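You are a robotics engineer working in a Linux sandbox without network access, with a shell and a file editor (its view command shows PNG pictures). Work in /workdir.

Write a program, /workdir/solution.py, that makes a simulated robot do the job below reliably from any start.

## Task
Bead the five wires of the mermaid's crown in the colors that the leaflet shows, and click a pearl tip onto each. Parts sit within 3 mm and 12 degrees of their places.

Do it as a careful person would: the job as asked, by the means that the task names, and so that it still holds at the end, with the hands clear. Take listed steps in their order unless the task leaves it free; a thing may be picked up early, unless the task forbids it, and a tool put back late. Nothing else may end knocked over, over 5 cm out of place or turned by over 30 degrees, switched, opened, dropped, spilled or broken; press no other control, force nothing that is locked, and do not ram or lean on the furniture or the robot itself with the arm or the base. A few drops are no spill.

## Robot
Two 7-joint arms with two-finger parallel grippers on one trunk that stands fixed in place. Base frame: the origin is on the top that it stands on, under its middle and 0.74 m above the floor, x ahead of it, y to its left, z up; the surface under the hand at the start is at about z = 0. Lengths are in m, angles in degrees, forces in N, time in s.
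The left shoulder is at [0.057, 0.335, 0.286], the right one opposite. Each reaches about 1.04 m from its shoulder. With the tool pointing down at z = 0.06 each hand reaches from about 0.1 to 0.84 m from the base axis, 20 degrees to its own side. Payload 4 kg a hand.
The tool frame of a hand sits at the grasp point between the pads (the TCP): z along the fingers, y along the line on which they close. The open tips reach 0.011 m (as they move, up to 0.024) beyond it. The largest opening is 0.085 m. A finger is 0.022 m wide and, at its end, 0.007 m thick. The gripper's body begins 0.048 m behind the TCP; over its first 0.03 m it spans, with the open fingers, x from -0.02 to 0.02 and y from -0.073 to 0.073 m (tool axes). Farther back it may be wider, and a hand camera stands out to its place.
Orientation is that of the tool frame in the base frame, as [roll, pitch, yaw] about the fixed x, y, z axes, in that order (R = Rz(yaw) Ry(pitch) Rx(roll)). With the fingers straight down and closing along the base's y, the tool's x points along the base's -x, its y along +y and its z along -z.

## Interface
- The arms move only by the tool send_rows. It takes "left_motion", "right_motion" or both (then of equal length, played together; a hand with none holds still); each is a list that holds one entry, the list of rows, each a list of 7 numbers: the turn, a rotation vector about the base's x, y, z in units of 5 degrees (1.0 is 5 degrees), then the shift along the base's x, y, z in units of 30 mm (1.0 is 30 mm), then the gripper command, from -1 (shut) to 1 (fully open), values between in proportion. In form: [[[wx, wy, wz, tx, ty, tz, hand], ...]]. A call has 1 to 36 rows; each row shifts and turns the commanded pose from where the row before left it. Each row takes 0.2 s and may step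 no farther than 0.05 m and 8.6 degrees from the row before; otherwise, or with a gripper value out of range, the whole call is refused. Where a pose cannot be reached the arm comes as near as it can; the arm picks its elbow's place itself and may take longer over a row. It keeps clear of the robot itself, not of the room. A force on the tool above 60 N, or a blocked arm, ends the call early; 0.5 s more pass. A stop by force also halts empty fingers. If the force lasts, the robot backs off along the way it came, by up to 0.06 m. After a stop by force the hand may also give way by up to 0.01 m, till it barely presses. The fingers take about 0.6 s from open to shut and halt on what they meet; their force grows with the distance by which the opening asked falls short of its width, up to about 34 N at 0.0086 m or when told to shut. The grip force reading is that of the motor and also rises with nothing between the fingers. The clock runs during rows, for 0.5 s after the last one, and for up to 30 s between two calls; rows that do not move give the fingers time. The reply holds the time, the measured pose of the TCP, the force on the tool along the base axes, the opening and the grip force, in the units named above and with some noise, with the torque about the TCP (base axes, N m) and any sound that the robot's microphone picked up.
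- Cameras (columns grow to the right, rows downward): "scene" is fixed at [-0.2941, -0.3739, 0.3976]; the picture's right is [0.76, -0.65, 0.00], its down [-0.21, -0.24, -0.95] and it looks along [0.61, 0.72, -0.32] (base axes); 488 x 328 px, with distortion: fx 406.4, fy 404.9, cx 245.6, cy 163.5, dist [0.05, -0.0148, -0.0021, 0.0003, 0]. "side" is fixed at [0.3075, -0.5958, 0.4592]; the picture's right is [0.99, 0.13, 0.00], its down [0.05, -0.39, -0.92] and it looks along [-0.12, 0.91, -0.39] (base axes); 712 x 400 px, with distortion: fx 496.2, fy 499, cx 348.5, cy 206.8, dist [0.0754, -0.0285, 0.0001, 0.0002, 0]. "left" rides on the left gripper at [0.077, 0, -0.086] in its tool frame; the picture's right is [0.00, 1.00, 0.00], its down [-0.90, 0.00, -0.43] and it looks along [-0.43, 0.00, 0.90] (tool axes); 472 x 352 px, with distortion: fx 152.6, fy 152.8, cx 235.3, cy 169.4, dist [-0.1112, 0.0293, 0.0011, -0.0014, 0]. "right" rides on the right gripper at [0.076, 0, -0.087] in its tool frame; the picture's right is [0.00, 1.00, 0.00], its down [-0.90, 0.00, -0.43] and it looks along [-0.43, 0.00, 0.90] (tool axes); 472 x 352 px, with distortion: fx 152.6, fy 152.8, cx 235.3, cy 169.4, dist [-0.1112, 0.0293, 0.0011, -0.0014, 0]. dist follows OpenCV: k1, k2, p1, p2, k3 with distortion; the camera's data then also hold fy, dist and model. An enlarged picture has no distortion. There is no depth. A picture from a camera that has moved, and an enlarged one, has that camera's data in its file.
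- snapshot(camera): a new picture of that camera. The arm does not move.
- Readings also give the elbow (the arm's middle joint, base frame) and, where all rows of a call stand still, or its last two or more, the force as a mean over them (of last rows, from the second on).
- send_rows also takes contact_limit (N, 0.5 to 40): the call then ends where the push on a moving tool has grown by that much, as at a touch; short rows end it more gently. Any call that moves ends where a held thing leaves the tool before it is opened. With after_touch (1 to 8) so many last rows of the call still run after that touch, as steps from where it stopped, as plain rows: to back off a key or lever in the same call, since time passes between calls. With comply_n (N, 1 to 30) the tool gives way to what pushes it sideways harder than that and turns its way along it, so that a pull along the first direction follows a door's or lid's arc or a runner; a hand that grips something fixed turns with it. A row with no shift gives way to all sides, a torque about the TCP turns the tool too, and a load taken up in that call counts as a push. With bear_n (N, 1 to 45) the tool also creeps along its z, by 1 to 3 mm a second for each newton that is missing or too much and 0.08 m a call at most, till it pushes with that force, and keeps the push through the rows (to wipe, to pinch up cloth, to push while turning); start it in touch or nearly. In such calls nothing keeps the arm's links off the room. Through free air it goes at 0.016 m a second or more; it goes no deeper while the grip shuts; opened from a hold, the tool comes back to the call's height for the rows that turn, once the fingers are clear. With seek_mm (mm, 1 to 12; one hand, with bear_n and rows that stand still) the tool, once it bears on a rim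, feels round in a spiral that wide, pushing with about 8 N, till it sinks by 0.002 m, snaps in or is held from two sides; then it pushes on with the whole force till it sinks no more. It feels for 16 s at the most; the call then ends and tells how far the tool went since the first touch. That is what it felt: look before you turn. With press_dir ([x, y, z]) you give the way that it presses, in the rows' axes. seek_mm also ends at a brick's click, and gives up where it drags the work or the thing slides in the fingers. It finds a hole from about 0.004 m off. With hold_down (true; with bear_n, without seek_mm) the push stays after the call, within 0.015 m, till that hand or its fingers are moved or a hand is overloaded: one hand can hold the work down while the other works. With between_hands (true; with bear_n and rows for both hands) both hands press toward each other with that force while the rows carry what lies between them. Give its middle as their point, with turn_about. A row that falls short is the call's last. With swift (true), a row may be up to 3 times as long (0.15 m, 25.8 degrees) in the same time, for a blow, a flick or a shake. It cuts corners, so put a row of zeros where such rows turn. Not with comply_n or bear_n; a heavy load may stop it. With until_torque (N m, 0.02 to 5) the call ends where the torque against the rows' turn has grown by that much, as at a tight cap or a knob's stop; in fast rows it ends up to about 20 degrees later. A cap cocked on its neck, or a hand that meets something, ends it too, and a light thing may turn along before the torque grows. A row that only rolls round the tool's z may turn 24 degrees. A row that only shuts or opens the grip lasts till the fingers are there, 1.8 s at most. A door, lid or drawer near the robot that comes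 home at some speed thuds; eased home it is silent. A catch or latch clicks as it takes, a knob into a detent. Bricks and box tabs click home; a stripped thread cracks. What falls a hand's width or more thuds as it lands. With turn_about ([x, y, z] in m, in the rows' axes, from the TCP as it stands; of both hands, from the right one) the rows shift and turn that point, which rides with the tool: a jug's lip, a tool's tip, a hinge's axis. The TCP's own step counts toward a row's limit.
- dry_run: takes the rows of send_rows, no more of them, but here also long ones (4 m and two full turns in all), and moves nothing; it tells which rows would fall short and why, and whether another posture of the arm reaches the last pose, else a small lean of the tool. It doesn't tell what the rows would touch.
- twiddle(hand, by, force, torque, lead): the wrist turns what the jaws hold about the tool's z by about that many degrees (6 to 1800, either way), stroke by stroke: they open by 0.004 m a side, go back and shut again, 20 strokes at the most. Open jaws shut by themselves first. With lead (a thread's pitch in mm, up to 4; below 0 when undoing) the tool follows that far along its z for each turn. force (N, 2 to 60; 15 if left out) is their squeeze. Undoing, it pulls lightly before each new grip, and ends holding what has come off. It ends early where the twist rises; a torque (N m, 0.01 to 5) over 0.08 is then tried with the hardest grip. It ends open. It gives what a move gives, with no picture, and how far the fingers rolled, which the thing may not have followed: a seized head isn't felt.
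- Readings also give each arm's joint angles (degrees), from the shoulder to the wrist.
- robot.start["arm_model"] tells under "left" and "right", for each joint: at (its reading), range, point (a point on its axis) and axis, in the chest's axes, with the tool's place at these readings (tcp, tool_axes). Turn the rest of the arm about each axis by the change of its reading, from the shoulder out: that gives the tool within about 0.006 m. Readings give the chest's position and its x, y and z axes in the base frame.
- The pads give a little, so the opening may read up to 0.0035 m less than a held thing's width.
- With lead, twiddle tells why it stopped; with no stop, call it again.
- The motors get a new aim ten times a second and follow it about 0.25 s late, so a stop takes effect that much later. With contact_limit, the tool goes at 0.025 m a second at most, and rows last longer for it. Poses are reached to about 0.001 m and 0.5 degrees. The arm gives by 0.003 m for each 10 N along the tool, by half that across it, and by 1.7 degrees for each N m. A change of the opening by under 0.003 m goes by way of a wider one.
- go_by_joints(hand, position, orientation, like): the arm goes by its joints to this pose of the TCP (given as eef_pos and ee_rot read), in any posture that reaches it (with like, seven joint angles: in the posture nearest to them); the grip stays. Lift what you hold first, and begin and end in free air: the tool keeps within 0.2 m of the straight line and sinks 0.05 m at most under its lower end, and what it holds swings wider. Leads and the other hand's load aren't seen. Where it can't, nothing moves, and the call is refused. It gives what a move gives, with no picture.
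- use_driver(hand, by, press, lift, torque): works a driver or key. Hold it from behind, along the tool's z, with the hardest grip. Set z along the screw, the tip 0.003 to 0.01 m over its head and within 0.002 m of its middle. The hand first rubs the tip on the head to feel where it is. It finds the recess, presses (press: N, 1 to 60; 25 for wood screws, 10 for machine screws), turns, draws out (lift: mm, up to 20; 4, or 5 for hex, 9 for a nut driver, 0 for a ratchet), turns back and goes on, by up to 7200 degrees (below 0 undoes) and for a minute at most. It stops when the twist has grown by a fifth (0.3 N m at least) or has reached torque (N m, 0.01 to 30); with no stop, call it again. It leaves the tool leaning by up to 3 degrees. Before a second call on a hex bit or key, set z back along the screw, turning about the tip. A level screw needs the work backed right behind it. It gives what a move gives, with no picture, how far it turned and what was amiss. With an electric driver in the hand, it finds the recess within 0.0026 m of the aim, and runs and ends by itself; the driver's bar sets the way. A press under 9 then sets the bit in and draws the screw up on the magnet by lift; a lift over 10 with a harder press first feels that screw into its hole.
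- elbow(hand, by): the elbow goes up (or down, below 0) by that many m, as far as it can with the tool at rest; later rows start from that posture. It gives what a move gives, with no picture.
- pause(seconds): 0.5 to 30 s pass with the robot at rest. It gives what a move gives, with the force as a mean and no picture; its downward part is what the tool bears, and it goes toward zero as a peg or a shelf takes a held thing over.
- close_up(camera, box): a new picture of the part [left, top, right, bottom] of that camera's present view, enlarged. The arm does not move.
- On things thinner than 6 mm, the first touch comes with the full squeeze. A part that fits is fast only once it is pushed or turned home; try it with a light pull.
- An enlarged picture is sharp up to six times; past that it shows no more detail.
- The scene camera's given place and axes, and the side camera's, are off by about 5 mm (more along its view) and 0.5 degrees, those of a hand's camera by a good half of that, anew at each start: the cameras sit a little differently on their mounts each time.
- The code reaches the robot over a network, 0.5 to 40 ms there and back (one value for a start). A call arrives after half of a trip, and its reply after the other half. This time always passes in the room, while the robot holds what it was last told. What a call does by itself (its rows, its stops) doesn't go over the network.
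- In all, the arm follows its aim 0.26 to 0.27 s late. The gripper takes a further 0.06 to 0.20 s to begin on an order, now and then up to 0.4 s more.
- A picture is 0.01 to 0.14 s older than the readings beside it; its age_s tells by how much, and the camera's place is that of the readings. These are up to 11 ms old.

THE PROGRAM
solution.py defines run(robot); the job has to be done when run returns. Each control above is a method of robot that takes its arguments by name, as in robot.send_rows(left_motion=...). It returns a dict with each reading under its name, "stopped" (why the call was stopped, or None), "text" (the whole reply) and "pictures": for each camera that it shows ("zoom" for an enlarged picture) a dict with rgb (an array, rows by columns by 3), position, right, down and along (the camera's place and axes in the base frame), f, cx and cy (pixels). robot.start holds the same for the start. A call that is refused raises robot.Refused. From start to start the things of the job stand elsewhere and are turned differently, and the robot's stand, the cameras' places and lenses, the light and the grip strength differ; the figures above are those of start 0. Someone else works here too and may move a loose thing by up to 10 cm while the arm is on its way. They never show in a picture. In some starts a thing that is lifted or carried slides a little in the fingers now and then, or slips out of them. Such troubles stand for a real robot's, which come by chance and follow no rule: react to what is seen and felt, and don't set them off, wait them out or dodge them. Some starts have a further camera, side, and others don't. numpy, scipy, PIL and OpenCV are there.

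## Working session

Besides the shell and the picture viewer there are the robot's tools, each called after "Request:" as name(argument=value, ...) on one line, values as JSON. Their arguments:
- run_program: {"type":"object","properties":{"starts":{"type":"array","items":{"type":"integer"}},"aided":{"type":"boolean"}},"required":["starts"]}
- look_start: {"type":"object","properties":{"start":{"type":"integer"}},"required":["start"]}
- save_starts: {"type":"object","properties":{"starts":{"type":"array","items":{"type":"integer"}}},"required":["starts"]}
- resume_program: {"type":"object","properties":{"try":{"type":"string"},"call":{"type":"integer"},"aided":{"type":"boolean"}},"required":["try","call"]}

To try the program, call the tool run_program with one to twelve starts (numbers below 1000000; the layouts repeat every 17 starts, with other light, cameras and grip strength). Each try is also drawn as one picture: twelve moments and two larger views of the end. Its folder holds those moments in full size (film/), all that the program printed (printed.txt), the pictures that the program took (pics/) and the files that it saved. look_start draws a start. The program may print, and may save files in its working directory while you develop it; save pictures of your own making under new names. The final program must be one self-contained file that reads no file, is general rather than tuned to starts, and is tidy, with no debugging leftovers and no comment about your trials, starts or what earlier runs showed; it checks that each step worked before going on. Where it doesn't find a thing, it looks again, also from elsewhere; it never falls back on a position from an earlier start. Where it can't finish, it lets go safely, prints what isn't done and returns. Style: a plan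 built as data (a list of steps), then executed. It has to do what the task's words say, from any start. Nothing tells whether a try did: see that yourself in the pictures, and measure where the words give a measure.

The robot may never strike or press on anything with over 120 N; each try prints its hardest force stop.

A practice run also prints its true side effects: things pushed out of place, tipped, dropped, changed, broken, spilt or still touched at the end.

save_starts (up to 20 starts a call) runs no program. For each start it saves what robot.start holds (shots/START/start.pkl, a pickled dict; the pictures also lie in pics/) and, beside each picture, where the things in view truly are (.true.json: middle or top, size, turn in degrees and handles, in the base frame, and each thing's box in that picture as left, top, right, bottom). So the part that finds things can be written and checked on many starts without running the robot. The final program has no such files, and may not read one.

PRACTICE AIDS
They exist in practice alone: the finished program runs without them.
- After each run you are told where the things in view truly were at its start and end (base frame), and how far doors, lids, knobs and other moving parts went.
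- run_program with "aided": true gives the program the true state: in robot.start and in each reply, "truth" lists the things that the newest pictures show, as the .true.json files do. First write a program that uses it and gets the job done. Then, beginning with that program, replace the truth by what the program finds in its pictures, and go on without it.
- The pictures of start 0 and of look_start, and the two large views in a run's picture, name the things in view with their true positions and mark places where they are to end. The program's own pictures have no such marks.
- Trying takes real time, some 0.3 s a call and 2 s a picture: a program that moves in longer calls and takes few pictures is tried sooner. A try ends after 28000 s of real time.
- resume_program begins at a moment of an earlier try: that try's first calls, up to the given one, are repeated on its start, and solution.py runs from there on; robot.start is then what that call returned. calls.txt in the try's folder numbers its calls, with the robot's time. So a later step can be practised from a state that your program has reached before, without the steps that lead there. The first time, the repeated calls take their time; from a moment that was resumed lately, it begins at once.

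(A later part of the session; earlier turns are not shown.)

```bash
cd /workdir && cat src/d_things.py
```

```text
# ---------------------------------------------------------------- beads and pearl tips
# A part's frame lies in its middle, with z along its hole and towards a tip's point.

class Kind:
    """A sort of part.

    Ink is the saturation above which the leaflet draws it as new rather than faded.  Its
    shape is given as rings of (radius, height) in mm.
    """

    def __init__(self, name, hue, ink, facets, rings, two_ended=True):
        self.name, self.hue, self.ink, self.facets, self.two_ended = name, hue, ink, facets, two_ended
        rings = np.array(rings + [(r, -z) for r, z in rings if two_ended]) * MM
        self.corners = np.vstack([ring(r, z, np.arange(facets) * 360 / facets)[0] for r, z in rings])
        self.radius, self.height = rings[:, 0].max(), np.ptp(rings[:, 1])

    def outline(self, eye):
        towards = unit(eye)
        across = unit(np.cross(towards, np.eye(3)[np.argmin(abs(towards))]))
        rays = self.corners - eye
        flat = rays @ np.column_stack([across, np.cross(towards, across)]) / (rays @ towards)[:, None]
        order = cv2.convexHull(flat.astype(np.float32), returnPoints=False)[:, 0]
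        order = np.append(order, order[0])
        length = np.append(0, np.cumsum(np.linalg.norm(np.diff(flat[order], axis=0), axis=1)))
        marks, hull = (np.arange(64) + 0.5) / 64 * length[-1], self.corners[order]
        pieces = [(np.column_stack([np.interp(marks, length, column) for column in hull.T]),
                   np.diff(hull, axis=0)[np.searchsorted(length, marks) - 1])]
        if towards[2] < -0.5 or (towards[2] > 0.5 and self.two_ended):
            mouth = np.sign(towards[2]) * (self.height / 2 - 0.6 * MM)
            pieces.append(ring(2.3 * MM, mouth, np.arange(0, 360, 30.0)))
        return joined(pieces)

    def spins(self):
        """The turns about its hole that are worth telling apart."""
        return (0, 180 / self.facets) if self.facets < 20 else (0,)


BEADS = [Kind("purple bead", 263, 0.35, 8, [(5, 7), (7.5, 4.05)]),
         Kind("teal bead", 189, 0.43, 32, [(5.85, 8), (7.3, 5.5), (7.95, 3), (8, 0.5)]),
         Kind("yellow bead", 45, 0.47, 12, [(6.8, 5), (9, 4.05)]),
         Kind("pink bead", 325, 0.3, 32, [(4.5, 6), (5.95, 5.2), (6.9, 4), (7, 2)]),
         Kind("green bead", 115, 0.42, 32, [(4.5, 6), (5.95, 5.2), (6.9, 4), (7, 2)])]
PEARL_TIP = Kind("pearl tip", None, None, 32, [(5, -9), (6.6, -7), (6.85, -4), (6.9, -1), (6.2, 2),
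                                               (5.05, 5), (2.5, 7.6), (0.4, 9)], two_ended=False)
PART_LEVEL = 8 * MM


@dataclass(eq=False)
class Part:
    """A part in the room or in the tool's frame, and how well its outline was seen there."""
    kind: Kind
    frame: Frame
    score: float = 1.0

    @property
    def middle(self):
        return self.frame.origin

    @property
    def axis(self):
        return self.frame.axes[:, 2]

    @property
    def tilt(self):
        rise = abs(self.axis[2]) if self.kind.two_ended else self.axis[2]
        return np.degrees(np.arccos(np.clip(rise, -1, 1)))

    @property
    def stands(self):
        return self.tilt < 13

    def extent(self, direction):
        """How far it reaches from its middle in a direction."""
        return float(np.max(self.kind.corners @ (self.frame.axes.T @ direction)))

    def carried_by(self, tool):
        return replace(self, frame=tool.carry(self.frame))

    def relative_to(self, tool):
        return replace(self, frame=tool.relative(self.frame))


def hue_and_depth(rgb, white):
    """Hue in degrees and saturation from 0 to 1, once the camera's colour cast is taken out."""
    hsv = cv2.cvtColor((rgb / white).astype(np.float32).reshape(-1, 1, 3), cv2.COLOR_RGB2HSV)
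    return hsv[:, 0, 0].reshape(rgb.shape[:-1]), hsv[:, 0, 1].reshape(rgb.shape[:-1])


def white_of(view):
    pixels = view.rgb.reshape(-1, 3).astype(float)
    return np.median(pixels[pixels.sum(1) >= np.percentile(pixels.sum(1), 70)], axis=0)


def kind_by_colour(view, middle, white):
    """The sort of part that has the colour seen round a point, or None."""
    spots = middle + lattice(span(4 * MM, MM), span(4 * MM, MM), [0.0]) @ view.camera.axes.T
    colours = view.sample(view.rgb, view.project(spots)[None])[0] / white
    deepest = np.argsort(np.ptp(colours, axis=1))[len(colours) // 2:]
    hue, depth = hue_and_depth(colours[deepest].mean(0), 1.0)
    if depth < 0.22:
        return PEARL_TIP if colours.mean() > 0.3 else None
    return next((kind for kind in BEADS if abs(wrap(hue - kind.hue)) < 17), None)


def hole_shown(view, part):
    """How plainly the hole shows where the part should turn it to the camera, from 0 to 1."""
    facing = unit(part.frame.inner(view.camera.origin))[2]
    if not (facing < -0.3 or (facing > 0.3 and part.kind.two_ended)):
        return 0.0
    angles, end = np.arange(0, 360, 20.0), np.sign(facing) * part.kind.height / 2
    hole, face = (view.sample(view.even, view.project(part.frame.outer(
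        np.vstack([ring(radius * MM, share * end, angles)[0] for radius in radii])))[None])[0]
        for radii, share in (((0.7, 1.4), 0.9), ((3.2, 3.8), 1.0)))
    usual = np.median(face, axis=0)
    inside, around = (np.linalg.norm(colours - usual, axis=1) / np.linalg.norm(usual)
                      for colours in (hole, face))
    return float(np.clip((np.percentile(inside, 30) - np.percentile(around, 40)) / 0.25, 0, 1))


def settle_part(views, guess, shifts, leeway):
    """Fit a part to the views, after trying the given shifts of the guess."""
    kind = guess.kind
    pixel = np.linalg.norm(guess.middle - views[0].camera.origin) / views[0].focal[0]
    middle = guess.middle + scan(views, kind.outline, guess.frame, shifts)[0]
    fits = (fit(views, kind.outline, Frame(middle, guess.frame.axes @ turn([0, 0, spin])), leeway,
                np.array([1.0, 0.75, 0.6, 0.5]) * max(2.5, 0.9 * MM / pixel))
            for spin in kind.spins())
    best = max(fits, key=lambda found: found.score)
    return Part(kind, best.frame, best.score)


def is_seen(view, part, white, clarity):
    """Whether a part shows, with its colour and its outline, right where it is thought to be."""
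    found = settle_part([view], part, lattice(*[span(1.5 * MM, 0.5 * MM)] * 3), [0.5 * MM] * 3 + [3, 3, 10])
    return found.score > clarity and kind_by_colour(view, found.middle, white) is part.kind


def measure_part(views, guess):
    """The place and attitude of a loose part, from close views out of different directions."""
    def holes(part):
        return np.mean([hole_shown(view, part) for view in views])

    def settled(middle, axes, reach):
        shifts = lattice(span(reach, 0.75 * MM), span(reach, 0.75 * MM), span(reach, 1.5 * MM))
        return settle_part(views, Part(kind, Frame(middle, axes)), shifts,
                           [2 * MM] * 3 + [8, 8, 10] + [0.3 * MM] * 2)

    kind, best = guess.kind, guess
    tilts = [(25, 60), (55, 30), (90, 20)] + ([] if kind.two_ended else [(110, 20), (135, 30)])
    attitudes = [turn(tilt * heading(way)) for tilt, step in tilts for way in range(0, 360, step)]
    for _ in range(2):
        start = best.middle
        best = settled(start, np.eye(3), 9 * MM)
        if best.score < 0.6 or not best.stands or (kind.two_ended and holes(best) < 0.9):
            best = max([best] + [settled(best.middle, axes, 3 * MM) for axes in attitudes],
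                       key=lambda part: part.score + 0.15 * holes(part) + 0.04 * part.stands)
        if apart(best.middle, start) < 7 * MM:
            break
    return replace(best, frame=Frame(best.middle, np.eye(3))) if best.stands else best


def measure_held(view, tool, held):
    """How a part sits between the fingers, given in the tool's frame like the guess.

    One view tells little of its distance, so a shift is put down mostly to a slide along the
    fingers, and a lean is believed only where it shows clearly.
    """
    slide = np.array([[1 / 3, 0, 1], [0, 1, 0]])
    shifts = lattice(span(9 * MM, 0.5 * MM), span(MM, 0.5 * MM)) @ slide @ tool.axes.T

    def trial(lean):
        guess = Part(held.kind, tool.carry(Frame(held.middle, turn([0, lean, 0]) @ held.frame.axes)))
        found = settle_part([view], guess, shifts, [0.1 * MM] * 3 + [2, 2, 10])
        change = 0.012 * np.linalg.norm(found.middle - guess.middle) / MM + 0.002 * abs(lean)
        return found.score + 0.15 * hole_shown(view, found) - change - (0.1 if lean else 0), found

    return max(map(trial, span(36, 9)), key=lambda entry: entry[0])[1].relative_to(tool)


def stands_alone(view, part, white):
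    """False for a round detail of something larger that has the part's colour."""
    if part.kind is PEARL_TIP:
        return True
    around = part.middle + ring(part.kind.radius + 5 * MM, 0, np.arange(0, 360, 10.0))[0]
    hue, depth = hue_and_depth(view.sample(view.rgb, view.project(around)[None])[0], white)
    return np.mean((abs(wrap(hue - part.kind.hue)) < 20) & (depth > 0.3)) < 0.15


def spot_parts(view, white, floor, in_sight):
    """The parts on a level floor, seen from above.  in_sight tells which points lie open to view."""
    cell = 0.7 * MM
    plan, shown = view.levelled(floor + PART_LEVEL, cell)
    across, down = np.meshgrid(span(11 * MM, cell), span(11 * MM, cell))
    weight = np.exp(-((np.hypot(across, down) - 7.5 * MM) / (1.2 * MM)) ** 2)
    twice = 2 * np.arctan2(down, across)
    roundness = sum(cv2.filter2D(plan.grain[..., index], -1, weight * wave(twice) / weight.sum())
                    for index, wave in enumerate((np.cos, np.sin)))
    inside = cv2.erode(shown.astype(np.uint8), np.ones((25, 25)), borderValue=0) > 0
    peaks = (roundness == cv2.dilate(roundness, np.ones((21, 21)))) & (roundness > 0.27) & inside
    shifts = lattice(span(5 * MM, cell), span(5 * MM, cell), [0.0])
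    parts = []
    for row, column in np.argwhere(peaks):
        middle = plan.point_at(np.array([column, row]), floor + PART_LEVEL)
        kind = kind_by_colour(view, middle, white)
        if kind:
            part = settle_part([view], Part(kind, Frame(middle, np.eye(3))), shifts, [2 * MM, 2 * MM])
            part.score = (part.score + roundness[row, column]) / 2
            if (part.score > 0.39 and in_sight(part.middle)
                    and kind_by_colour(view, part.middle, white) is kind
                    and (floor or stands_alone(view, part, white))):
                parts.append(part)
    return parts


def surface_at(view, points, white):
    """For points on the table: whether something coloured shows there, and whether it is bare."""
    pixels = view.project(points)[None]
    colour = view.sample(cv2.medianBlur(view.rgb, 7), pixels)[0]
    coloured = (hue_and_depth(colour, white)[1] > 0.35) & ((colour / white).max(1) > 0.25)
    edges = cv2.dilate(cv2.blur(np.linalg.norm(view.grain, axis=2), (7, 7)), np.ones((17, 17)))
    return coloured, ~coloured & (view.sample(edges, pixels)[0] < 0.3)


# ---------------------------------------------------------------- the leaflet and the wall
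# The leaflet's frame lies in the middle of its lower edge, x to its right and y up the page.

PAGE_HALF, PAGE_HEIGHT, PAGE_SLOPE = 0.212, 0.303, 60.0
PANEL, PANEL_CORNER = np.array([0.1015, 0.1313]), np.array([-0.203, 0.0084])
BEAD_PANELS = [(1, 1), (2, 1), (3, 1), (0, 0)]


def leaflet_outline(_eye):
    left, bottom = PANEL_CORNER
    top = bottom + 2 * PANEL[1]
    uprights = [(x, 0, PAGE_HEIGHT) for x in (-PAGE_HALF, PAGE_HALF)]
    uprights += [(left + k * PANEL[0], bottom, top) for k in range(5)]
    return joined([line((x, low, 0), (x, high, 0), 14) for x, low, high in uprights]
                  + [line((left, y, 0), (-left, y, 0), 20)
                     for y in (0, bottom + PANEL[1], top, PAGE_HEIGHT)])


def find_leaflet(view, crown):
    """The leaflet that leans behind the crown."""
    def leaning(yaw, origin):
        return Frame(origin, turn([0, 0, yaw - 90]) @ turn([PAGE_SLOPE, 0, 0]))

    start = np.array([crown[0] + 0.18, crown[1], 2 * MM])
    shifts = lattice(span(0.09, 4 * MM), span(0.16, 4 * MM), [0.0])
    trials = {yaw: scan([view], leaflet_outline, leaning(yaw, start), shifts) for yaw in span(24, 1.5)}
    yaw = max(trials, key=lambda yaw: trials[yaw][1])
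    return refine_leaflet([view], leaning(yaw, start + trials[yaw][0]))


def refine_leaflet(views, leaflet):
    shifts = lattice(span(9 * MM, MM), span(12 * MM, MM), span(3 * MM, 1.5 * MM))
    start = Frame(leaflet.origin + scan(views, leaflet_outline, leaflet, shifts)[0], leaflet.axes)
    return fit(views, leaflet_outline, start, [5 * MM] * 3 + [1.0] * 3, (4, 3, 2, 2))


def panel_points(leaflet, panel, step):
    """The points of a panel's drawing, below its list of parts, as rows of an upright picture."""
    across, up = np.meshgrid(np.arange(0, PANEL[0], step), np.arange(0.1, 0.01, -step))
    corner = PANEL_CORNER + PANEL * panel
    return leaflet.outer(np.dstack([corner[0] + across, corner[1] + up, np.zeros_like(up)]))


def new_beads(view, leaflet, panel):
    """The beads that a panel draws in full colour, as (distance from its left edge, kind)."""
    step = 0.5 * MM
    drawing = view.sample(view.rgb, view.project(panel_points(leaflet, panel, step)))
    hue, depth = hue_and_depth(drawing, np.percentile(drawing, 75, axis=(0, 1)))
    beads = []
    for kind in BEADS:
        inked = ((abs(wrap(hue - kind.hue)) < 20) & (depth > kind.ink)).astype(np.uint8)
        solid = cv2.morphologyEx(inked, cv2.MORPH_OPEN, np.ones((9, 9), np.uint8))
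        _, _, sizes, middles = cv2.connectedComponentsWithStats(solid)
        beads += [(middle[0] * step, kind) for size, middle in zip(sizes[1:], middles[1:])
                  if size[cv2.CC_STAT_AREA] * step ** 2 > (6 * MM) ** 2]
    return sorted(beads, key=lambda bead: bead[0])


def read_pattern(layers):
    """(wire, kind) in the leaflet's order, or None if the beads read do not fill the wires."""
    columns = np.array([place for place, _ in layers[0]])
    if len(columns) != len(WIRE_FEET):
        return None
    pattern = [(int(np.argmin(abs(columns - place))), kind) for layer in layers for place, kind in layer]
    heights = [sum(kind.height for on, kind in pattern if on == wire) for wire in range(len(columns))]
    return pattern if np.all(abs(WIRE_LENGTHS - WIRE_END - heights) < 3 * MM) else None


def find_wall(view, crown):
    """The long straight edge where the table ends on the left, as a frame with y into the wall."""
    start = np.array([crown[0], crown[1], 0.0])
    shifts = lattice([0.0], np.arange(0.35, 0.8, 3 * MM), [0.0])
    trials = {yaw: scan([view], lambda _eye: line((-0.25, 0, 0), (0.3, 0, 0), 60),
                        Frame(start, turn([0, 0, yaw])), shifts) for yaw in span(20, 0.5)}
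    yaw = max(trials, key=lambda yaw: trials[yaw][1])
    return Frame(start + trials[yaw][0], turn([0, 0, yaw])) if trials[yaw][1] > 0.5 else None
```

```bash
cd /workdir && cat src/e_arm.py src/f_room.py
```

```text
# ---------------------------------------------------------------- the arms

UPPER_ARM, FOREARM, WRIST, SHOULDER_HEIGHT, ELBOW_RADIUS = 0.4208, 0.3143, 0.31, 0.286, 0.07
WRIST_RANGE, GREATEST_TWIST, GREATEST_BEND = (0.258, 0.722), 135, 112
FULL_OPENING, FINGER_END, PAD_HALF = 0.085, 24 * MM, 11 * MM


class Trouble(Exception):
    """A step cannot be done."""


class Mishap(Exception):
    """Something did not go as planned, but the step can be tried again."""


@lru_cache
def hand_balls(width):
    """Balls (x, y, z, radius) in the tool's frame that cover the hand at an opening."""
    half = width / 2 / MM
    finger = [(x, half + radius, z, radius)
              for z, radius, xs in ((20.5, 3.5, (-8, 0, 8)), (14, 4.5, (-7, 0, 7)),
                                    (6, 6.5, (-5, 5)), (-4, 9, (-3, 3))) for x in xs]
    finger += [(0, half + 11, -15, 14), (0, half / 2 + 30, -32, 20), (0, half / 4 + 42, -56, 26),
               (0, 15, -68, 25), (58, 28, -150, 32)]
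    body = [(x, 0, z, radius) for x, z, radius in ((-41, -96, 22), (-41, -114, 22), (50, -105, 26),
                                                   (80, -100, 30))]
    body += [(0, 0, z, 48) for z in range(-120, -300, -40)] + [(0, 0, -WRIST / MM, 58)]
    return np.array(finger + [(x, -y, z, radius) for x, y, z, radius in finger] + body) * MM


class Linkage:
    """The joints of an arm and where they put its tool."""

    def __init__(self, model):
        chest = SHOULDER_HEIGHT * UP
        self.known, self.limits = np.array(model["at"]), np.array(model["range"])
        self.points, self.axes = model["point"] + chest, unit(np.array(model["axis"]))
        self.tool = Frame(model["tcp"] + chest, np.array(model["tool_axes"]).T)

    def place(self, joints):
        """The tool's frame, a point on the axis of each joint, and these axes."""
        moved, points, axes = Frame(np.zeros(3), np.eye(3)), [], []
        for point, axis, angle in zip(self.points, self.axes, joints - self.known):
            points.append(moved.outer(point))
            axes.append(moved.axes @ axis)
            rotation = turn(axis * angle)
            moved = moved.carry(Frame(point - rotation @ point, rotation))
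        return moved.carry(self.tool), np.array(points), np.array(axes)

    def elbow(self, joints):
        return self.place(joints)[1][3]

    def allows(self, joints):
        spare = np.minimum(joints - self.limits[:, 0], self.limits[:, 1] - joints)
        return np.all(spare > [12, 3, 12, 1, 12, 1, 12])

    def approach(self, joints, goal):
        """The least change of the joints that brings the tool to a nearby frame, as rows do."""
        for _ in range(2):
            tool, points, axes = self.place(joints)
            slopes = np.hstack([np.cross(axes, tool.origin - points), axes])
            error = np.append(goal.origin - tool.origin, cv2.Rodrigues(goal.axes @ tool.axes.T)[0])
            change = slopes @ np.linalg.solve(slopes.T @ slopes + 1e-5 * np.eye(6), error)
            joints = joints + np.degrees(change)
        return joints

    def posture(self, upper_arm, forearm, goal):
        """The joints for these links in an upright plane, with the wrist turned least."""
        swing = bearing(upper_arm + forearm)
        first, second = (degrees(atan2(link @ heading(swing), link[2])) for link in (upper_arm, forearm))
        joints = np.array([swing * self.axes[0, 2], first, 0, (second - first) % 360, 0, 0, 0])
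        straight, _, axes = self.place(joints)
        basis = np.column_stack([np.cross(axes[5], axes[4]), axes[5], axes[4]])
        rest = basis.T @ goal.axes @ straight.axes.T @ basis
        side = 1 if rest[0, 2] >= 0 else -1
        joints[4:] = np.degrees([atan2(side * rest[1, 2], side * rest[0, 2]),
                                 side * np.arccos(np.clip(rest[2, 2], -1, 1)),
                                 atan2(side * rest[2, 1], -side * rest[2, 0]) * np.sign(axes[6] @ axes[4])])
        return self.approach(joints, goal)


class Arm:
    """One arm with its gripper and its camera."""

    def __init__(self, robot, side):
        self.robot, self.side = robot, side
        self.linkage = Linkage(robot.start["arm_model"][side])
        self.shoulder = np.append(self.linkage.points[0, :2], SHOULDER_HEIGHT)
        self.note(robot.start)
        self.lens = View(robot.start["pictures"][side])
        self.mount = self.tool.relative(self.lens.camera)
        self.white = white_of(self.lens)
        self.width = FULL_OPENING
        self.calibrated = False
        self.held = self.grip = self.carried_to = None

    def note(self, reply):
        """Take over the readings of a reply."""
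        def reading(name):
            return np.array(reply[f"{self.side}_{name}"], float)

        axes = Rotation.from_euler("xyz", reading("ee_rot"), degrees=True).as_matrix()
        yaw = bearing(axes[:, 1]) + 90
        pitch = np.degrees(np.arctan2(axes[:, 2] @ heading(yaw), -axes[2, 2]))
        self.tool = Frame(reading("eef_pos"), axes)
        self.pose = Pose(*self.tool.origin, yaw, pitch)
        self.opening, self.elbow = float(reading("opening")), reading("elbow")
        self.joints = reading("joint angles")
        self.stopped, self.heard_click = reply.get("stopped"), "snap" in reply.get("text", "")

    # ---- what the arm can do

    @staticmethod
    def wrist(pose):
        return pose.tcp - WRIST * tool_axes(pose.yaw, pose.pitch)[:, 2]

    def polar(self, pose):
        """The wrist's distance and bearing from the base, and the tool's yaw from that bearing."""
        wrist = self.wrist(pose) - self.shoulder
        return hypot(*wrist[:2]), bearing(wrist), wrap(pose.yaw - bearing(wrist))

    def elbow_for(self, pose):
        """Where the raised elbow stands in a pose, or None if that is out of reach."""
        wrist = self.wrist(pose) - self.shoulder
        far = np.linalg.norm(wrist)
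        if not WRIST_RANGE[0] < far < WRIST_RANGE[1]:
            return None
        rise = np.arcsin(wrist[2] / far) + np.arccos(
            (UPPER_ARM ** 2 + far ** 2 - FOREARM ** 2) / (2 * UPPER_ARM * far))
        elbow = UPPER_ARM * (np.cos(rise) * heading(bearing(wrist)) + np.sin(rise) * UP)
        straightness = (wrist - elbow) @ pose.frame.axes[:, 2] / FOREARM
        return self.shoulder + elbow if straightness > cos(radians(GREATEST_BEND)) else None

    def strain(self, pose):
        """A cost for working with a twisted wrist or near the ends of the arm's reach."""
        wrist = (self.wrist(pose) - self.shoulder).tolist()
        far, swing = hypot(*wrist), bearing(wrist)
        twist = wrap(pose.yaw - swing)
        spare = min(far - WRIST_RANGE[0], WRIST_RANGE[1] - far)
        if spare < 0 or abs(twist) > GREATEST_TWIST or abs(swing) > 125:
            return np.inf
        return (twist / 150) ** 2 + max(0.0, 1 - spare / 0.025)

    def posture(self, pose):
        elbow = self.elbow_for(pose)
        return self.linkage.posture(elbow - self.shoulder, self.wrist(pose) - elbow, pose.frame)

    def rehearse(self, joints, legs):
        """The joints row by row along some legs, or None if they would whirl or reach a limit."""
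        course = [joints]
        for pose in self.paced(legs, 0.02, 4):
            course.append(self.linkage.approach(course[-1], pose.frame))
            if abs(course[-1] - course[-2]).max() > 12 or not self.linkage.allows(course[-1]):
                return None
        return course

    @staticmethod
    def balls(tool, elbow, width):
        """Balls (x, y, z, radius) that cover the hand and the forearm."""
        hand = hand_balls(round(width, 3))
        forearm = np.linspace([*tool.outer([0, 0, -WRIST]), 0.05], [*elbow, ELBOW_RADIUS], 5)[1:]
        return np.vstack([np.column_stack([tool.outer(hand[:, :3]), hand[:, 3]]), forearm])

    def arc(self, start, goal):
        """Poses from start to goal that swing the wrist round the base."""
        ends = np.array([(*self.polar(pose), pose.pitch, pose.z) for pose in (start, goal)])
        count = 2 + int(np.max(abs(ends[1] - ends[0]) / [0.015, 2, 8, 4, 0.03]))
        poses = []
        for far, swing, twist, pitch, z in np.linspace(*ends, count):
            wrist = self.shoulder + far * heading(swing)
            poses.append(Pose.placing([0, 0, -WRIST], wrist, swing + twist, pitch)._replace(z=z))
        return poses

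    def can_follow(self, legs):
        """Ask the robot whether it can go along these legs."""
        poses = [pose for leg in legs for pose in leg]
        picked = [poses[round(i)] for i in np.linspace(0, len(poses) - 1, min(len(poses), 30))]
        answer = self.robot.dry_run(**self.motion(self.rows(picked)))["text"]
        return "fall short" not in answer

    # ---- moving

    def motion(self, rows):
        return {f"{self.side}_motion": [rows]}

    def rows(self, poses):
        frames = [Frame(self.pose.tcp, self.tool.axes)] + [pose.frame for pose in poses]
        return [[*map(float, Rotation.from_matrix(b.axes @ a.axes.T).as_rotvec(degrees=True) / 5),
                 *map(float, (b.origin - a.origin) / 0.03), float(2 * self.width / FULL_OPENING - 1)]
                for a, b in zip(frames, frames[1:])]

    @staticmethod
    def paced(legs, pace, turning=7.5):
        """Poses one row apart along some legs, with a gentle start and end to each."""
        poses = []
        for leg in map(np.array, legs):
            leg[:, 3] = np.unwrap(leg[:, 3], period=360)
            steps = np.diff(leg, axis=0)
            length = np.cumsum(np.append(0, np.maximum(np.linalg.norm(steps[:, :3], axis=1) / pace,
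                                                       np.linalg.norm(steps[:, 3:], axis=1) / turning)))
            if length[-1] > 0.01:
                shares = np.r_[0.4, np.ones(int(length[-1] + 0.2)), 0.4] if length[-1] > 0.5 else np.ones(1)
                marks = np.cumsum(shares) / shares.sum() * length[-1]
                poses += [Pose(*values) for values in zip(*(np.interp(marks, length, c) for c in leg.T))]
        return poses

    def command(self, control, **arguments):
        """Use a control that moves the arm; False if it was stopped."""
        self.note(control(**arguments))
        if self.grip:
            self.carried_to = self.tool.outer(self.held.middle)
            if abs(self.opening - self.grip) > 2.5 * MM:
                self.grip = None
                raise Mishap(f"the {self.held.kind.name} has slipped from the fingertips")
        return not self.stopped

    def send(self, rows, **options):
        """Play rows; False if they were stopped.

        Rows go on from where the arm was last aimed.  The arm comes to rest a little beside
        that point each time, so the pose that is kept follows the readings only in part.
        """
        rows = np.array(rows)
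        pieces = 1 + (np.linalg.norm(rows[:, :3], axis=1) // 1.7).astype(int)
        rows[:, :6] /= pieces[:, None]
        rows = np.repeat(rows, pieces, axis=0)
        for first in range(0, len(rows), 36):
            batch = rows[first:first + 36]
            aim = self.pose.tcp + 0.03 * batch[:, 3:6].sum(0)
            if not self.command(self.robot.send_rows, **self.motion(batch.tolist()), **options):
                return False
            miss = aim - self.pose.tcp
            if np.linalg.norm(miss) < 2.5 * MM:
                self.pose = self.pose.shifted(0.7 * miss if batch[:, :6].any() else miss)
        return True

    def follow(self, legs, pace=0.045):
        """Go along the legs and come to rest."""
        poses = self.paced(legs, min(pace, 0.03) if self.held else pace)
        if not self.send(self.rows(poses + [legs[-1][-1]] * 3)):
            raise Mishap(f"the {self.side} arm was stopped: {self.stopped}")

    def swing(self, joints):
        """Take the joints to these angles in short stages."""
        stages = np.linspace(self.joints, joints, 2 + int(abs(joints - self.joints)[:6].max() / 35))[1:]
        for like in stages:
            tool = self.linkage.place(like)[0]
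            angles = Rotation.from_matrix(tool.axes).as_euler("xyz", degrees=True)
            if not self.command(self.robot.go_by_joints, hand=self.side, position=tool.origin.tolist(),
                                orientation=angles.tolist(), like=like.tolist()):
                raise Mishap(f"the {self.side} arm was stopped: {self.stopped}")

    def swing_to(self, pose):
        """Go by the joints to a pose in free air, or back again if anything goes wrong."""
        start = self.joints
        try:
            self.swing(self.posture(pose))
        except (Mishap, self.robot.Refused):
            self.swing(start)
            raise

    def move(self, goal):
        self.follow([[self.pose, goal]], 0.02)

    def feel_towards(self, goal, limit, pace=2.5 * MM):
        """Go straight to the goal unless the force grows by the limit; True at such a touch."""
        count = int(np.linalg.norm(goal.tcp - self.pose.tcp) / pace) + 1
        poses = [self.pose.shifted(share * (goal.tcp - self.pose.tcp))
                 for share in np.arange(1, count + 1) / count]
        return not self.send(self.rows(poses), contact_limit=limit)

    def set_width(self, width):
        self.width = width
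        self.send([[0.0] * 6 + [float(2 * width / FULL_OPENING - 1)]] * 3)

    # ---- looking

    def look(self, point, zoom=6.0):
        """An enlarged picture round a point."""
        camera = self.tool.carry(self.mount)
        size = np.array(self.lens.rgb.shape[1::-1])
        half = size / zoom / 2
        middle = np.clip(self.lens.project(point, camera), half, size - half)
        box = [int(round(value)) for value in (*(middle - half), *(middle + half))]
        return View(self.robot.close_up(camera=self.side, box=box)["pictures"]["zoom"], camera)

    def look_wide(self):
        picture = self.robot.snapshot(camera=self.side)["pictures"][self.side]
        return View(picture, self.tool.carry(self.mount))

    def own_bulk(self):
        """Balls that cover what the camera sees of the hand and of a held part."""
        balls = hand_balls(round(self.opening, 3))
        balls = balls[balls[:, 2] > -70 * MM]
        if self.held:
            balls = np.vstack([balls, [*self.held.middle, 10 * MM]])
        return np.column_stack([self.tool.outer(balls[:, :3]), balls[:, 3]])


# ---------------------------------------------------------------- obstacles and routes
# Most obstacles are upright posts, given as (x, y, radius, bottom, top).

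TRUNK = ([(0, 0, 0.055, 0, 0.095), (0, 0, 0.03, 0, 0.22), (-0.05, 0, 0.05, 0, 0.9)]
         + [(x, 0, 0.032, 0, 0.113) for x in (-0.08, -0.04, 0.025, 0.048)])
ARM_BASE = (0.047, 0, 0.33)
ARM_BASE_BERTH = [(0.054, 0.035, 0.07), (0.059, 0.07, 0.14), (0.07, 0.22, 0.4)]
TABLE_CELL, TABLE_BACK = 0.01, -0.07
TABLE = lattice(np.arange(0.03, 0.7, TABLE_CELL), span(0.8, TABLE_CELL), [PART_LEVEL])
CLUTTER_HEIGHT, MAT_HEIGHT = 0.06, 5 * MM
OWN_PATCH, OTHER_WORK, OTHER_WORK_HEIGHT = 0.44, 0.55, 0.27


class Obstacles:
    """What stands in the way at one moment."""

    def __init__(self, posts, leaflet, wall):
        self.posts, self.leaflet, self.wall = np.array(posts, np.float32).T, leaflet, wall

    def gaps(self, points):
        """How far each point is from the nearest obstacle."""
        x, y, radius, bottom, top = self.posts
        places = points.astype(np.float32)[..., None]
        level = np.sqrt((places[..., 0, :] - x) ** 2 + (places[..., 1, :] - y) ** 2) - radius
        upright = np.maximum(bottom - places[..., 2, :], places[..., 2, :] - top)
        gaps = np.where((level > 0) & (upright > 0), np.sqrt(level ** 2 + upright ** 2),
                        np.maximum(level, upright)).min(-1)
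        if self.wall:
            gaps = np.minimum(gaps, -self.wall.inner(points)[..., 1])
        if self.leaflet:
            right, _, before = np.moveaxis(self.leaflet.inner(points), -1, 0)
            over = points[..., 2] - PAGE_HEIGHT * sin(radians(PAGE_SLOPE))
            behind = (points - self.leaflet.origin) @ np.cross(UP, self.leaflet.axes[:, 0])
            own = np.maximum.reduce([abs(right) - PAGE_HALF, before, over])
            next_in_line = np.maximum.reduce([1.8 * PAGE_HALF - right, before - 0.02, over])
            gaps = np.minimum.reduce([gaps, own, next_in_line, 0.2 - behind])
        return gaps

    def room_for(self, tool, elbow, width, held):
        """The least gap that a forearm, its hand and a held part leave."""
        balls = Arm.balls(tool, elbow, width)
        if held:
            balls = np.vstack([balls, [*tool.outer(held.middle), 10 * MM]])
        bulk = balls[balls[:, 3] > 12 * MM]
        return min(np.min(self.gaps(balls[:, :3]) - balls[:, 3]),
                   np.min(bulk[:, 2] - bulk[:, 3]) - MAT_HEIGHT)

    def clearance(self, arm, pose, width, held=None):
        """The least gap that an arm leaves in a pose; below zero if it cannot take it."""
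        elbow = arm.elbow_for(pose)
        return -1.0 if elbow is None else self.room_for(pose.frame, elbow, width, held)

    def tightness(self, move):
        """A cost for how little room a move leaves on the way down from its hover."""
        gaps, way = [], move.hover.tcp - move.pose.tcp
        for rise in (0, 7 * MM, 20 * MM, way[2]):
            gaps.append(self.clearance(move.arm, move.pose.shifted(way * rise / way[2]), move.width))
            if gaps[-1] < 0:
                return np.inf
        above = self.clearance(move.arm, move.hover._replace(z=0.14), move.width)
        return 2 * max(0.0, 1 - min(gaps[1:]) / (7 * MM)) + np.clip(1 - above / 0.02, 0, 1)

    def open_to(self, eye, points, margin):
        """Whether the lines of sight from the eye to the points pass every obstacle by the margin."""
        steps = np.r_[np.arange(0, 0.13, 0.01), np.arange(0.13, 0.36, 0.03)]
        points = np.asarray(points)[..., None, :]
        steps = np.minimum(steps[:, None], np.linalg.norm(eye - points, axis=-1, keepdims=True))
        return self.gaps(points + steps * unit(eye - points)).min(-1) > margin

    def shows(self, eye, point):
        """Whether the whole of a part at a point can be seen from the eye."""
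        return self.open_to(eye, point + 12 * MM * unit(eye - point), 5 * MM)

    def hops(self, arm, start, goal):
        """Ways (lists of legs) that go up, across and down again, the better ones first."""
        def gap(poses, width=max(arm.opening, arm.width)):
            return min((self.clearance(arm, pose, width, arm.held) for pose in poses), default=np.inf)

        def upright(low, high):
            return [low.raised(by) for by in np.arange(high.z - low.z, 0.005, -0.02)]

        found, lowest = [], max(min(start.z, goal.z), 0.04)
        last_width = arm.opening if arm.held else arm.width
        for height in lowest + np.r_[0:0.12:0.02, 0.12:0.32:0.04]:
            rise, sink = (pose._replace(z=max(pose.z, height)) for pose in (start, goal))
            arc = arm.arc(rise, sink)
            across = gap(arc[1:-1] or arc[-1:])
            if (across > 0 and gap(upright(start, rise)) > 0
                    and gap(upright(goal, sink) + [goal], last_width) > 0):
                found.append((height - 20 * min(across, 14 * MM), [[start, rise], arc, [sink, goal]]))
                if across > 14 * MM:
                    break
        return [legs for _, legs in sorted(found, key=lambda entry: entry[0])]

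    def joints_after(self, arm, joints, legs, drift=np.inf):
        """The joints at the end of some legs; None if the elbow would stray or meet something."""
        course = arm.rehearse(joints, legs)
        if course is None:
            return None
        elbows = np.array([arm.linkage.elbow(joints) for joints in course[::2] + course[-1:]])
        gaps, proper = self.gaps(elbows), arm.elbow_for(legs[-1][-1])
        if gaps.min() < min(ELBOW_RADIUS, gaps[0] - 2 * MM) or np.linalg.norm(elbows[-1] - proper) > drift:
            return None
        return course[-1]

    def lofts(self, arm, pose):
        """Poses in free air over or near a pose."""
        for height, out in product((0.15, 0.23, 0.33), (0, -0.08, 0.08)):
            top = pose.shifted(out * heading(arm.polar(pose)[1]))._replace(z=max(pose.z, height))
            if self.clearance(arm, top, max(arm.opening, arm.width), arm.held) > 0.015:
                yield top

    def lets_swing(self, arm, start, goal):
        """Whether the arm stays high and clear while its joints go from start to goal."""
        course = [arm.linkage.place(joints)
                  for joints in np.linspace(start, goal, 3 + int(abs(goal - start).max() / 4))]
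        gaps = [self.room_for(tool, points[3], max(arm.opening, arm.width), arm.held)
                for tool, points, _ in course]
        return (min(tool.origin[2] for tool, _, _ in course) > 0.1
                and min(gaps) > min(0.012, gaps[0] - 2 * MM))

    def leap(self, arm, goal):
        """The legs up into free air and the legs down to a goal, with a clear swing between them."""
        ups = [(legs, joints) for top in self.lofts(arm, arm.pose)
               for legs in self.hops(arm, arm.pose, top)[:1]
               if (joints := self.joints_after(arm, arm.joints, legs)) is not None]
        if arm.pose.z > 0.14:
            ups.insert(0, (None, arm.joints))
        for top in self.lofts(arm, goal):
            posture = arm.posture(top)
            for down in self.hops(arm, top, goal)[:1] if arm.linkage.allows(posture) else ():
                if self.joints_after(arm, posture, down, 0.1) is None:
                    continue
                for up, joints in ups:
                    if self.lets_swing(arm, joints, posture):
                        return up, down
        return None


class Room:
    """All that is known of the table and the things on it.

    The job's own patch ends some way to the right of the crown.  Beyond it lies other work,
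    which may stand tall and is left alone.
    """

    def __init__(self, arms):
        self.arms = arms
        self.crown = self.leaflet = self.wall = None
        self.stacks = [[] for _ in WIRE_FEET]
        self.parts = []
        self.coloured, self.bare = np.zeros((2, len(TABLE)), bool)

    def stack_height(self, wire):
        return sum(kind.height for kind in self.stacks[wire])

    def on_wire(self, wire, height):
        """The point of a wire at a height over its collar."""
        return self.crown.outer(WIRE_FEET[wire] + height * UP)

    def floor_at(self, point):
        """The height of what a loose part at a place would lie on."""
        far = apart(point, self.crown.origin)
        return CUSHION_HEIGHT if far < BAND_OUTSIDE else STAND_HEIGHT if far < STAND_RADIUS else 0.0

    def crown_posts(self, bare_wire):
        x, y, _ = self.crown.origin
        posts = [(x, y, STAND_RADIUS, 0, STAND_HEIGHT - MM), (x, y, BAND_OUTSIDE, 0, CUSHION_HEIGHT - MM)]
        posts += [(*place[:2], 12 * MM, 0, 9 * MM) for place in self.crown.outer(BRACKETS)]
        for wire, (x, y, z) in enumerate(self.crown.outer(WIRE_FEET)):
            if wire != bare_wire:
                width = max([COLLAR_RADIUS] + [kind.radius for kind in self.stacks[wire]])
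                posts += [(x, y, width, 0, z + self.stack_height(wire)),
                          (x, y, 2 * MM, 0, z + WIRE_LENGTHS[wire])]
        return posts

    def fixed_posts(self, bare_wire=None):
        bases = [(*arm.shoulder[:2], *ARM_BASE) for arm in self.arms]
        return TRUNK + bases + (self.crown_posts(bare_wire) if self.crown else [])

    def obstacles(self, but=None, bare_wire=None, other_than=None):
        """All that a hand keeps clear of, less one part or wire, and with an idle arm if asked."""
        posts = self.fixed_posts(bare_wire)
        for arm in self.arms:
            posts += [(*arm.shoulder[:2], *size) for size in ARM_BASE_BERTH]
            if other_than not in (None, arm):
                upper = np.linspace([*arm.shoulder, 0.06], [*arm.elbow, 0.06], 8)
                posts += [(x, y, r, z - r, z + r)
                          for x, y, z, r in np.vstack([upper, arm.balls(arm.tool, arm.elbow, arm.opening)])
                          if r > 6 * MM]
        posts += [(*part.middle[:2], part.kind.radius + 2 * MM, 0,
                   self.floor_at(part.middle) + MAT_HEIGHT + part.kind.height)
                  for part in self.parts if part is not but]
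        posts += [(x, y, 0.75 * TABLE_CELL, 0, CLUTTER_HEIGHT) for x, y, _ in TABLE[self.coloured]]
        if self.crown:
            x, y, _ = self.crown.origin
            posts.append((x, y - OTHER_WORK - 1.0, 1.0, 0, OTHER_WORK_HEIGHT))
            if self.bare.any():
                unseen = TABLE[self.bare & (TABLE[:, 0] > 0.15), 1].min()
                posts.append((x, unseen - 1.0, 1.02, 0, CLUTTER_HEIGHT))
        return Obstacles(posts, self.leaflet, self.wall)

    def take_in(self, view, white, floors):
        """Bring the parts, the clutter and the bare places up to date from a picture from above."""
        fixed, eye = Obstacles(self.fixed_posts(), self.leaflet, self.wall), view.camera.origin

        def in_sight(floor, point):
            return (point[0] > TABLE_BACK and point[1] > self.crown.origin[1] - OWN_PATCH
                    and self.floor_at(point) == floor
                    and fixed.gaps(point) > 4 * MM and fixed.open_to(eye, point, MM))

        seen = [part for floor in floors
                for part in spot_parts(view, white, floor, partial(in_sight, floor))]
        kept = [part for part in self.parts if not view.shows(view.project(part.middle), 25)
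                or not fixed.open_to(eye, part.middle, 6 * MM)]
        self.parts = []
        for part in sorted(kept + seen, key=lambda part: -part.score):
            if all(apart(part.middle, other.middle) > 11 * MM for other in self.parts):
                self.parts.append(part)
        cells = np.flatnonzero(view.shows(view.project(TABLE), 6))
        cells = cells[fixed.open_to(eye, TABLE[cells], 6 * MM)]
        self.coloured[cells], self.bare[cells] = surface_at(view, TABLE[cells], white)
        for part in self.parts:
            self.coloured &= np.linalg.norm((TABLE - part.middle)[:, :2], axis=1) > 16 * MM

    def free_spots(self):
        """Places in the middle of a bare patch, well away from everything."""
        patches = self.bare.reshape(len(np.unique(TABLE[:, 0])), -1).astype(np.uint8)
        spots = TABLE[cv2.erode(patches, np.ones((3, 3)), borderValue=0).ravel() > 0] * [1, 1, 0]
        spots = spots[(np.round(spots[:, :2] / TABLE_CELL) % 2 == 0).all(1)]
        return spots[self.obstacles().gaps(spots) > 0.025]
```

```bash
cd /workdir && cat src/g_plan.py src/i_run.py
```

```text
# ---------------------------------------------------------------- choosing moves

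YAWS, PITCH_RANGE = range(0, 360, 15), (-42, 62)
RELAY_COST, SWITCH_COST = 2.0, 0.4
HEADROOM, ARRIVED = 18 * MM, 16 * MM
FINGER_ROOM = [(0, 10 * MM), (1, 4 * MM)]


class Move(NamedTuple):
    """An arm comes to the hover and goes down to the pose, with its fingers this wide apart."""
    cost: float
    arm: Arm
    pose: Pose
    hover: Pose
    width: float
    held: Part = None
    onto_wire: bool = False
    rough: bool = False


def cheapest_first(moves, surcharge):
    """The possible moves by rising cost; a surcharge is worked out only when its turn comes."""
    queue = [(move.cost, index, False, move) for index, move in enumerate(moves) if move.cost < np.inf]
    heapify(queue)
    while queue:
        cost, index, complete, move = heappop(queue)
        if complete:
            yield move._replace(cost=cost)
        elif (extra := surcharge(move)) < np.inf:
            heappush(queue, (cost + extra, index, True, move))


def least_cost(moves):
    return next((move.cost for move in moves), np.inf)


def detour(start, hover):
    """A cost for going to a hover; staying on at the present one is favoured."""
    way = start.remoteness(hover)
    return way if way > ARRIVED else -0.6


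def lowest_corner(pitch):
    """The corner of the pads that hangs lowest at a pitch, in the tool's frame."""
    return np.array([-np.sign(pitch) * PAD_HALF, 0, FINGER_END])


def upward(pitch):
    """The room's upward direction in the tool's frame."""
    return tool_axes(0, pitch)[2]


def thickness(held):
    across = np.array([0.0, 1.0, 0.0])
    return held.extent(across) + held.extent(-across)


class Planner:
    """Lists the ways to look at, pick up and put down a part."""

    def __init__(self, room):
        self.room = room
        self.busy = None
        self.failed_grasps = []

    def effort(self, arm, pose, eagerness=0.5):
        way = eagerness * arm.pose.remoteness(pose) if arm is self.busy else SWITCH_COST + eagerness * 0.4
        return arm.strain(pose) + way

    def vantages(self, arm, point, earlier, obstacles):
        """Poses with a clear, close view of a point, from another side than the earlier views."""
        sight = np.array([-sin(radians(19)), 0, cos(radians(19))])
        sides = [unit(view.camera.origin - point) for view in earlier]
        moves = []
        for far, yaw, pitch in product((0.18, 0.26), YAWS, range(-30, 46, 15)):
            pose = Pose.placing(arm.mount.origin + far * sight, point, yaw, pitch)
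            if all(-pose.frame.axes @ sight @ side < cos(radians(32)) for side in sides):
                cost = self.effort(arm, pose, 3) + 10 * far + abs(pitch) / 90
                moves.append(Move(cost, arm, pose, pose, arm.width))

        def hindrance(move):
            clear = (obstacles.clearance(arm, move.pose, arm.width) > 12 * MM
                     and obstacles.shows(move.pose.frame.outer(arm.mount.origin), point))
            return 0 if clear else np.inf

        return cheapest_first(moves, hindrance)

    def overlooks(self, point):
        """Poses high over a point of the table, or in front of it where the robot is in the way."""
        poses = [(Pose(max(point[0] - 0.02, 0.175) + x, point[1] + y, 0.35, 0, 0), 12 * np.hypot(x, y))
                 for x, y in product((0, 0.04, 0.08, 0.12, -0.05), (0, -0.06, 0.06, -0.12))]
        moves = [Move(off + self.effort(arm, pose, 0) + abs(pose.y - arm.shoulder[1]),
                      arm, pose, pose, FULL_OPENING)
                 for arm in self.room.arms if arm.calibrated for pose, off in poses if pose.x > 0.17]
        obstacles = self.room.obstacles()
        return cheapest_first(moves, lambda move: 0 if obstacles.clearance(
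            move.arm, move.pose, move.width) > 0.02 else np.inf)

    @staticmethod
    def grips(part, rough):
        """(cost, yaw, pitch, how the part would lie in the tool's frame) for the ways to take it.

        Rough grips come from any side and may use the very corner of the pads.
        """
        upright, easy = part.stands, part.stands and not rough
        turns = (0, 180, 90, 270) if abs(part.tilt - 90) < 12 else (0, 180)
        yaws = YAWS if upright or rough else bearing(part.axis) + np.array(turns)
        reach = part.extent(-UP) - (2 * MM if easy else 1.2 * MM)
        for pitch in range(-40, 41, 8) if easy else range(-40, 61, 5):
            corner, up = lowest_corner(pitch), upward(pitch)
            usual = -np.clip(0.35 * pitch, -8.5, 8.5) * MM
            for x in {usual, *span(9 * MM if rough else 6 * MM, 6 * MM if easy else 3 * MM)}:
                depth = (reach - (x - corner[0]) * up[0]) / -up[2]
                cost = abs(pitch) / 60 + abs(x - usual) / (8 * MM if upright or rough else 40 * MM)
                for yaw in yaws if depth > 1.5 * MM else ():
                    axes = turn([0, 0, yaw]) if upright else part.frame.axes
                    frame = Frame(np.array([x, 0, FINGER_END - depth]), tool_axes(yaw, pitch).T @ axes)
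                    yield cost, yaw, pitch, Part(part.kind, frame)

    def grasps(self, part, wire):
        """Ways to pick up a part, reckoning with what each leaves to be done."""
        obstacles, onward = self.room.obstacles(but=part), {}
        spots = self.resting_places(wire, part.middle)

        def moves(rough):
            for cost, yaw, pitch, held in self.grips(part, rough):
                pose = Pose.placing(held.middle, part.middle, yaw, pitch)
                approaches = [(0, pose.raised(0.03))]
                if abs(pitch) > 20:
                    fingers = pose.frame.axes[:, 2]
                    approaches.append((0.5, pose.shifted(0.03 * fingers / fingers[2])))
                cost += 1.5 * sum(failed.remoteness(pose) < 0.05 for failed in self.failed_grasps)
                for arm in self.room.arms:
                    effort = cost + self.effort(arm, pose)
                    for (slant, hover), (narrow, spare) in product(approaches, FINGER_ROOM):
                        yield Move(effort + slant + narrow, arm, pose, hover, thickness(held) + spare,
                                   held, rough=rough)

        def surcharge(move):
            tightness = obstacles.tightness(move)
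            if tightness == np.inf:
                return tightness
            key = (move.arm.side, *np.round(move.held.middle, 4), *np.round(move.held.axis, 2))
            if key not in onward:
                outlets = self.outlets(move.arm, move.held, wire, move.pose, obstacles, spots)
                onward[key] = least_cost(outlets)
            return tightness + onward[key]

        return chain(cheapest_first(moves(False), surcharge),
                     cheapest_first(moves(True), obstacles.tightness))

    def outlets(self, arm, held, wire, start, obstacles, spots):
        """Ways to let go of a held part: on its wire, or on the table for a better grip."""
        dear = []
        threadings = cheapest_first(self.threadings(arm, held, wire, start), obstacles.tightness)
        for move in threadings:
            if move.cost > RELAY_COST:
                dear = [move]
                break
            yield move
        set_downs = self.set_downs(arm, held, start, obstacles, spots)
        yield from merge(chain(dear, threadings), set_downs, key=lambda move: move.cost)

    def threadings(self, arm, held, wire, start):
        axis = held.axis * (np.sign(held.axis @ upward(10)) if held.kind.two_ended else 1)
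        pitch = np.degrees(np.arctan2(axis[0], -axis[2]))
        if abs(axis[1]) > sin(radians(12)) or not PITCH_RANGE[0] - 6 < pitch < PITCH_RANGE[1]:
            return []
        mouth = held.middle - axis * held.kind.height / 2
        foot = self.room.on_wire(wire, 0)
        levels = [(self.room.stack_height(wire), 0)]
        if held.kind is not PEARL_TIP:
            levels += [(levels[0][0] + 4 * MM, 0.5), (WIRE_LENGTHS[wire] - 10 * MM, 1.2)]
        moves, width = [], thickness(held) + 7 * MM
        for yaw in YAWS:
            pose = Pose.placing(mouth, foot, yaw, pitch)
            hover = pose.raised(WIRE_LENGTHS[wire] + HEADROOM)
            cost = arm.strain(pose.raised(levels[0][0])) + detour(start, hover) + (pitch / 30) ** 2
            moves += [Move(cost + extra, arm, pose.raised(level), hover, width, held, True)
                      for level, extra in levels]
        return moves

    def pressings(self, wire):
        """Ways to set one of the shut fingertips on the point of a wire's pearl tip."""
        point = self.room.on_wire(wire, self.room.stack_height(wire) + PEARL_TIP.height)
        poses = [Pose.placing([0, 3.5 * MM, FINGER_END], point, yaw, 0) for yaw in YAWS]
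        moves = [Move(self.effort(arm, pose), arm, pose, pose.raised(0.025), 0)
                 for arm, pose in product(self.room.arms, poses)]
        return cheapest_first(moves, self.room.obstacles().tightness)

    @staticmethod
    def landings(held):
        """(cost, pitch, height of its middle) for standing a held part up and for laying it down."""
        standing, lying = [], []
        for pitch in range(PITCH_RANGE[0], PITCH_RANGE[1] + 1, 2):
            up = upward(pitch)
            tilt = held.carried_by(Frame(np.zeros(3), tool_axes(0, pitch))).tilt
            height = max(held.extent(-up), (held.middle - lowest_corner(pitch)) @ up)
            drop = height - held.extent(-up)
            if drop < 6 * MM and tilt < 20:
                standing.append((tilt / 10 + drop / (4 * MM), pitch, height))
            else:
                lying.append((3 + abs(tilt - 90) / 15 + drop / (2 * MM) + abs(pitch) / 90, pitch, height))
        return [min(found) for found in (standing, lying) if found]

    def resting_places(self, wire, near):
        """(cost, place) for a choice of free spots from which an upright hand can serve a wire."""
        def effort(spot, arm):
            places = (spot + 0.025 * UP, self.room.on_wire(wire, 0.03))
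            return sum(arm.strain(Pose(*place, bearing(place - arm.shoulder), 0)) for place in places)

        rated = [(2 * apart(spot, near) + 2 * apart(spot, self.room.crown.origin)
                  + min(effort(spot, arm) for arm in self.room.arms), spot)
                 for spot in self.room.free_spots()]
        chosen = []
        for cost, spot in sorted(rated, key=lambda entry: entry[0]):
            if len(chosen) < 20 and all(apart(spot, other) > 0.045 for _, other in chosen):
                chosen.append((cost, spot))
        return chosen

    def set_downs(self, arm, held, start, obstacles, spots):
        """Ways to leave a held part on the table so that it can be taken up again."""
        moves, width = [], thickness(held) + 10 * MM
        for (extra, pitch, height), (cost, spot), yaw in product(self.landings(held), spots, YAWS[::2]):
            pose = Pose.placing(held.middle, spot + height * UP, yaw, pitch)
            cost += RELAY_COST + extra + arm.strain(pose) + detour(start, pose.raised(0.03))
            moves.append(Move(cost, arm, pose, pose.raised(0.03), width, held))

        def surcharge(move):
            part, cost = held.carried_by(move.pose.frame), obstacles.tightness(move)
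            if part.tilt < 30 or cost == np.inf:
                return cost
            again = Pose(*part.middle[:2], FINGER_END + 4 * MM, bearing(part.axis), -20)
            retakes = [Move(2 * other.strain(again), other, again, again.raised(0.03), width)
                       for other in self.room.arms]
            return cost + least_cost(cheapest_first(retakes, obstacles.tightness))

        return cheapest_first(moves, surcharge)


# ---------------------------------------------------------------- the plan

ATTEMPTS = 12


class Step(NamedTuple):
    """A method of the job, and the wire and the kind of part that it is about, if any."""
    action: str
    wire: int = None
    kind: Kind = None

    def __str__(self):
        words = self.action.replace("_", " ")
        return words if self.wire is None else f"{words} a {self.kind.name} on wire {self.wire + 1}"


PREPARATION = [Step("raise_arms"), Step("find_crown"), Step("read_leaflet"), Step("survey_table")]
ENDING = [Step("withdraw")]


def assembly(pattern):
    """The leaflet's beads, layer by layer, and then a pearl tip for each wire."""
    tips = [(wire, PEARL_TIP) for wire in range(len(WIRE_FEET))]
    return [Step("mount", wire, kind) for wire, kind in pattern + tips]


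def attempt(robot, job, step):
    """Do a step, trying again after mishaps and failed measurements; False if it cannot be done."""
    setbacks = (Mishap, robot.Refused, ValueError, cv2.error)
    for _ in range(ATTEMPTS):
        try:
            getattr(job, step.action)(*(value for value in step[1:] if value is not None))
            return True
        except setbacks as mishap:
            print(f"Mishap in '{step}': {mishap}.")
            with suppress(*setbacks):
                job.recover()
        except Trouble as trouble:
            print(f"Giving up '{step}': {trouble}.")
            break
    return False


def execute(robot, job, plan):
    """Do the steps in order, except those that build on a failed one; returns what is not done."""
    undone = []
    for step in plan:
        blocked = any(failed.wire in (None, step.wire) for failed in undone)
        if blocked or not attempt(robot, job, step):
            undone.append(step)
    return undone


def run(robot):
    job = Job(robot)
    undone = execute(robot, job, PREPARATION)
    undone += ["bead the crown"] if undone else execute(robot, job, assembly(job.pattern))
    undone += execute(robot, job, ENDING)
    print("Not done: " + "; ".join(map(str, undone)) + "." if undone else "The crown is finished.")
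```

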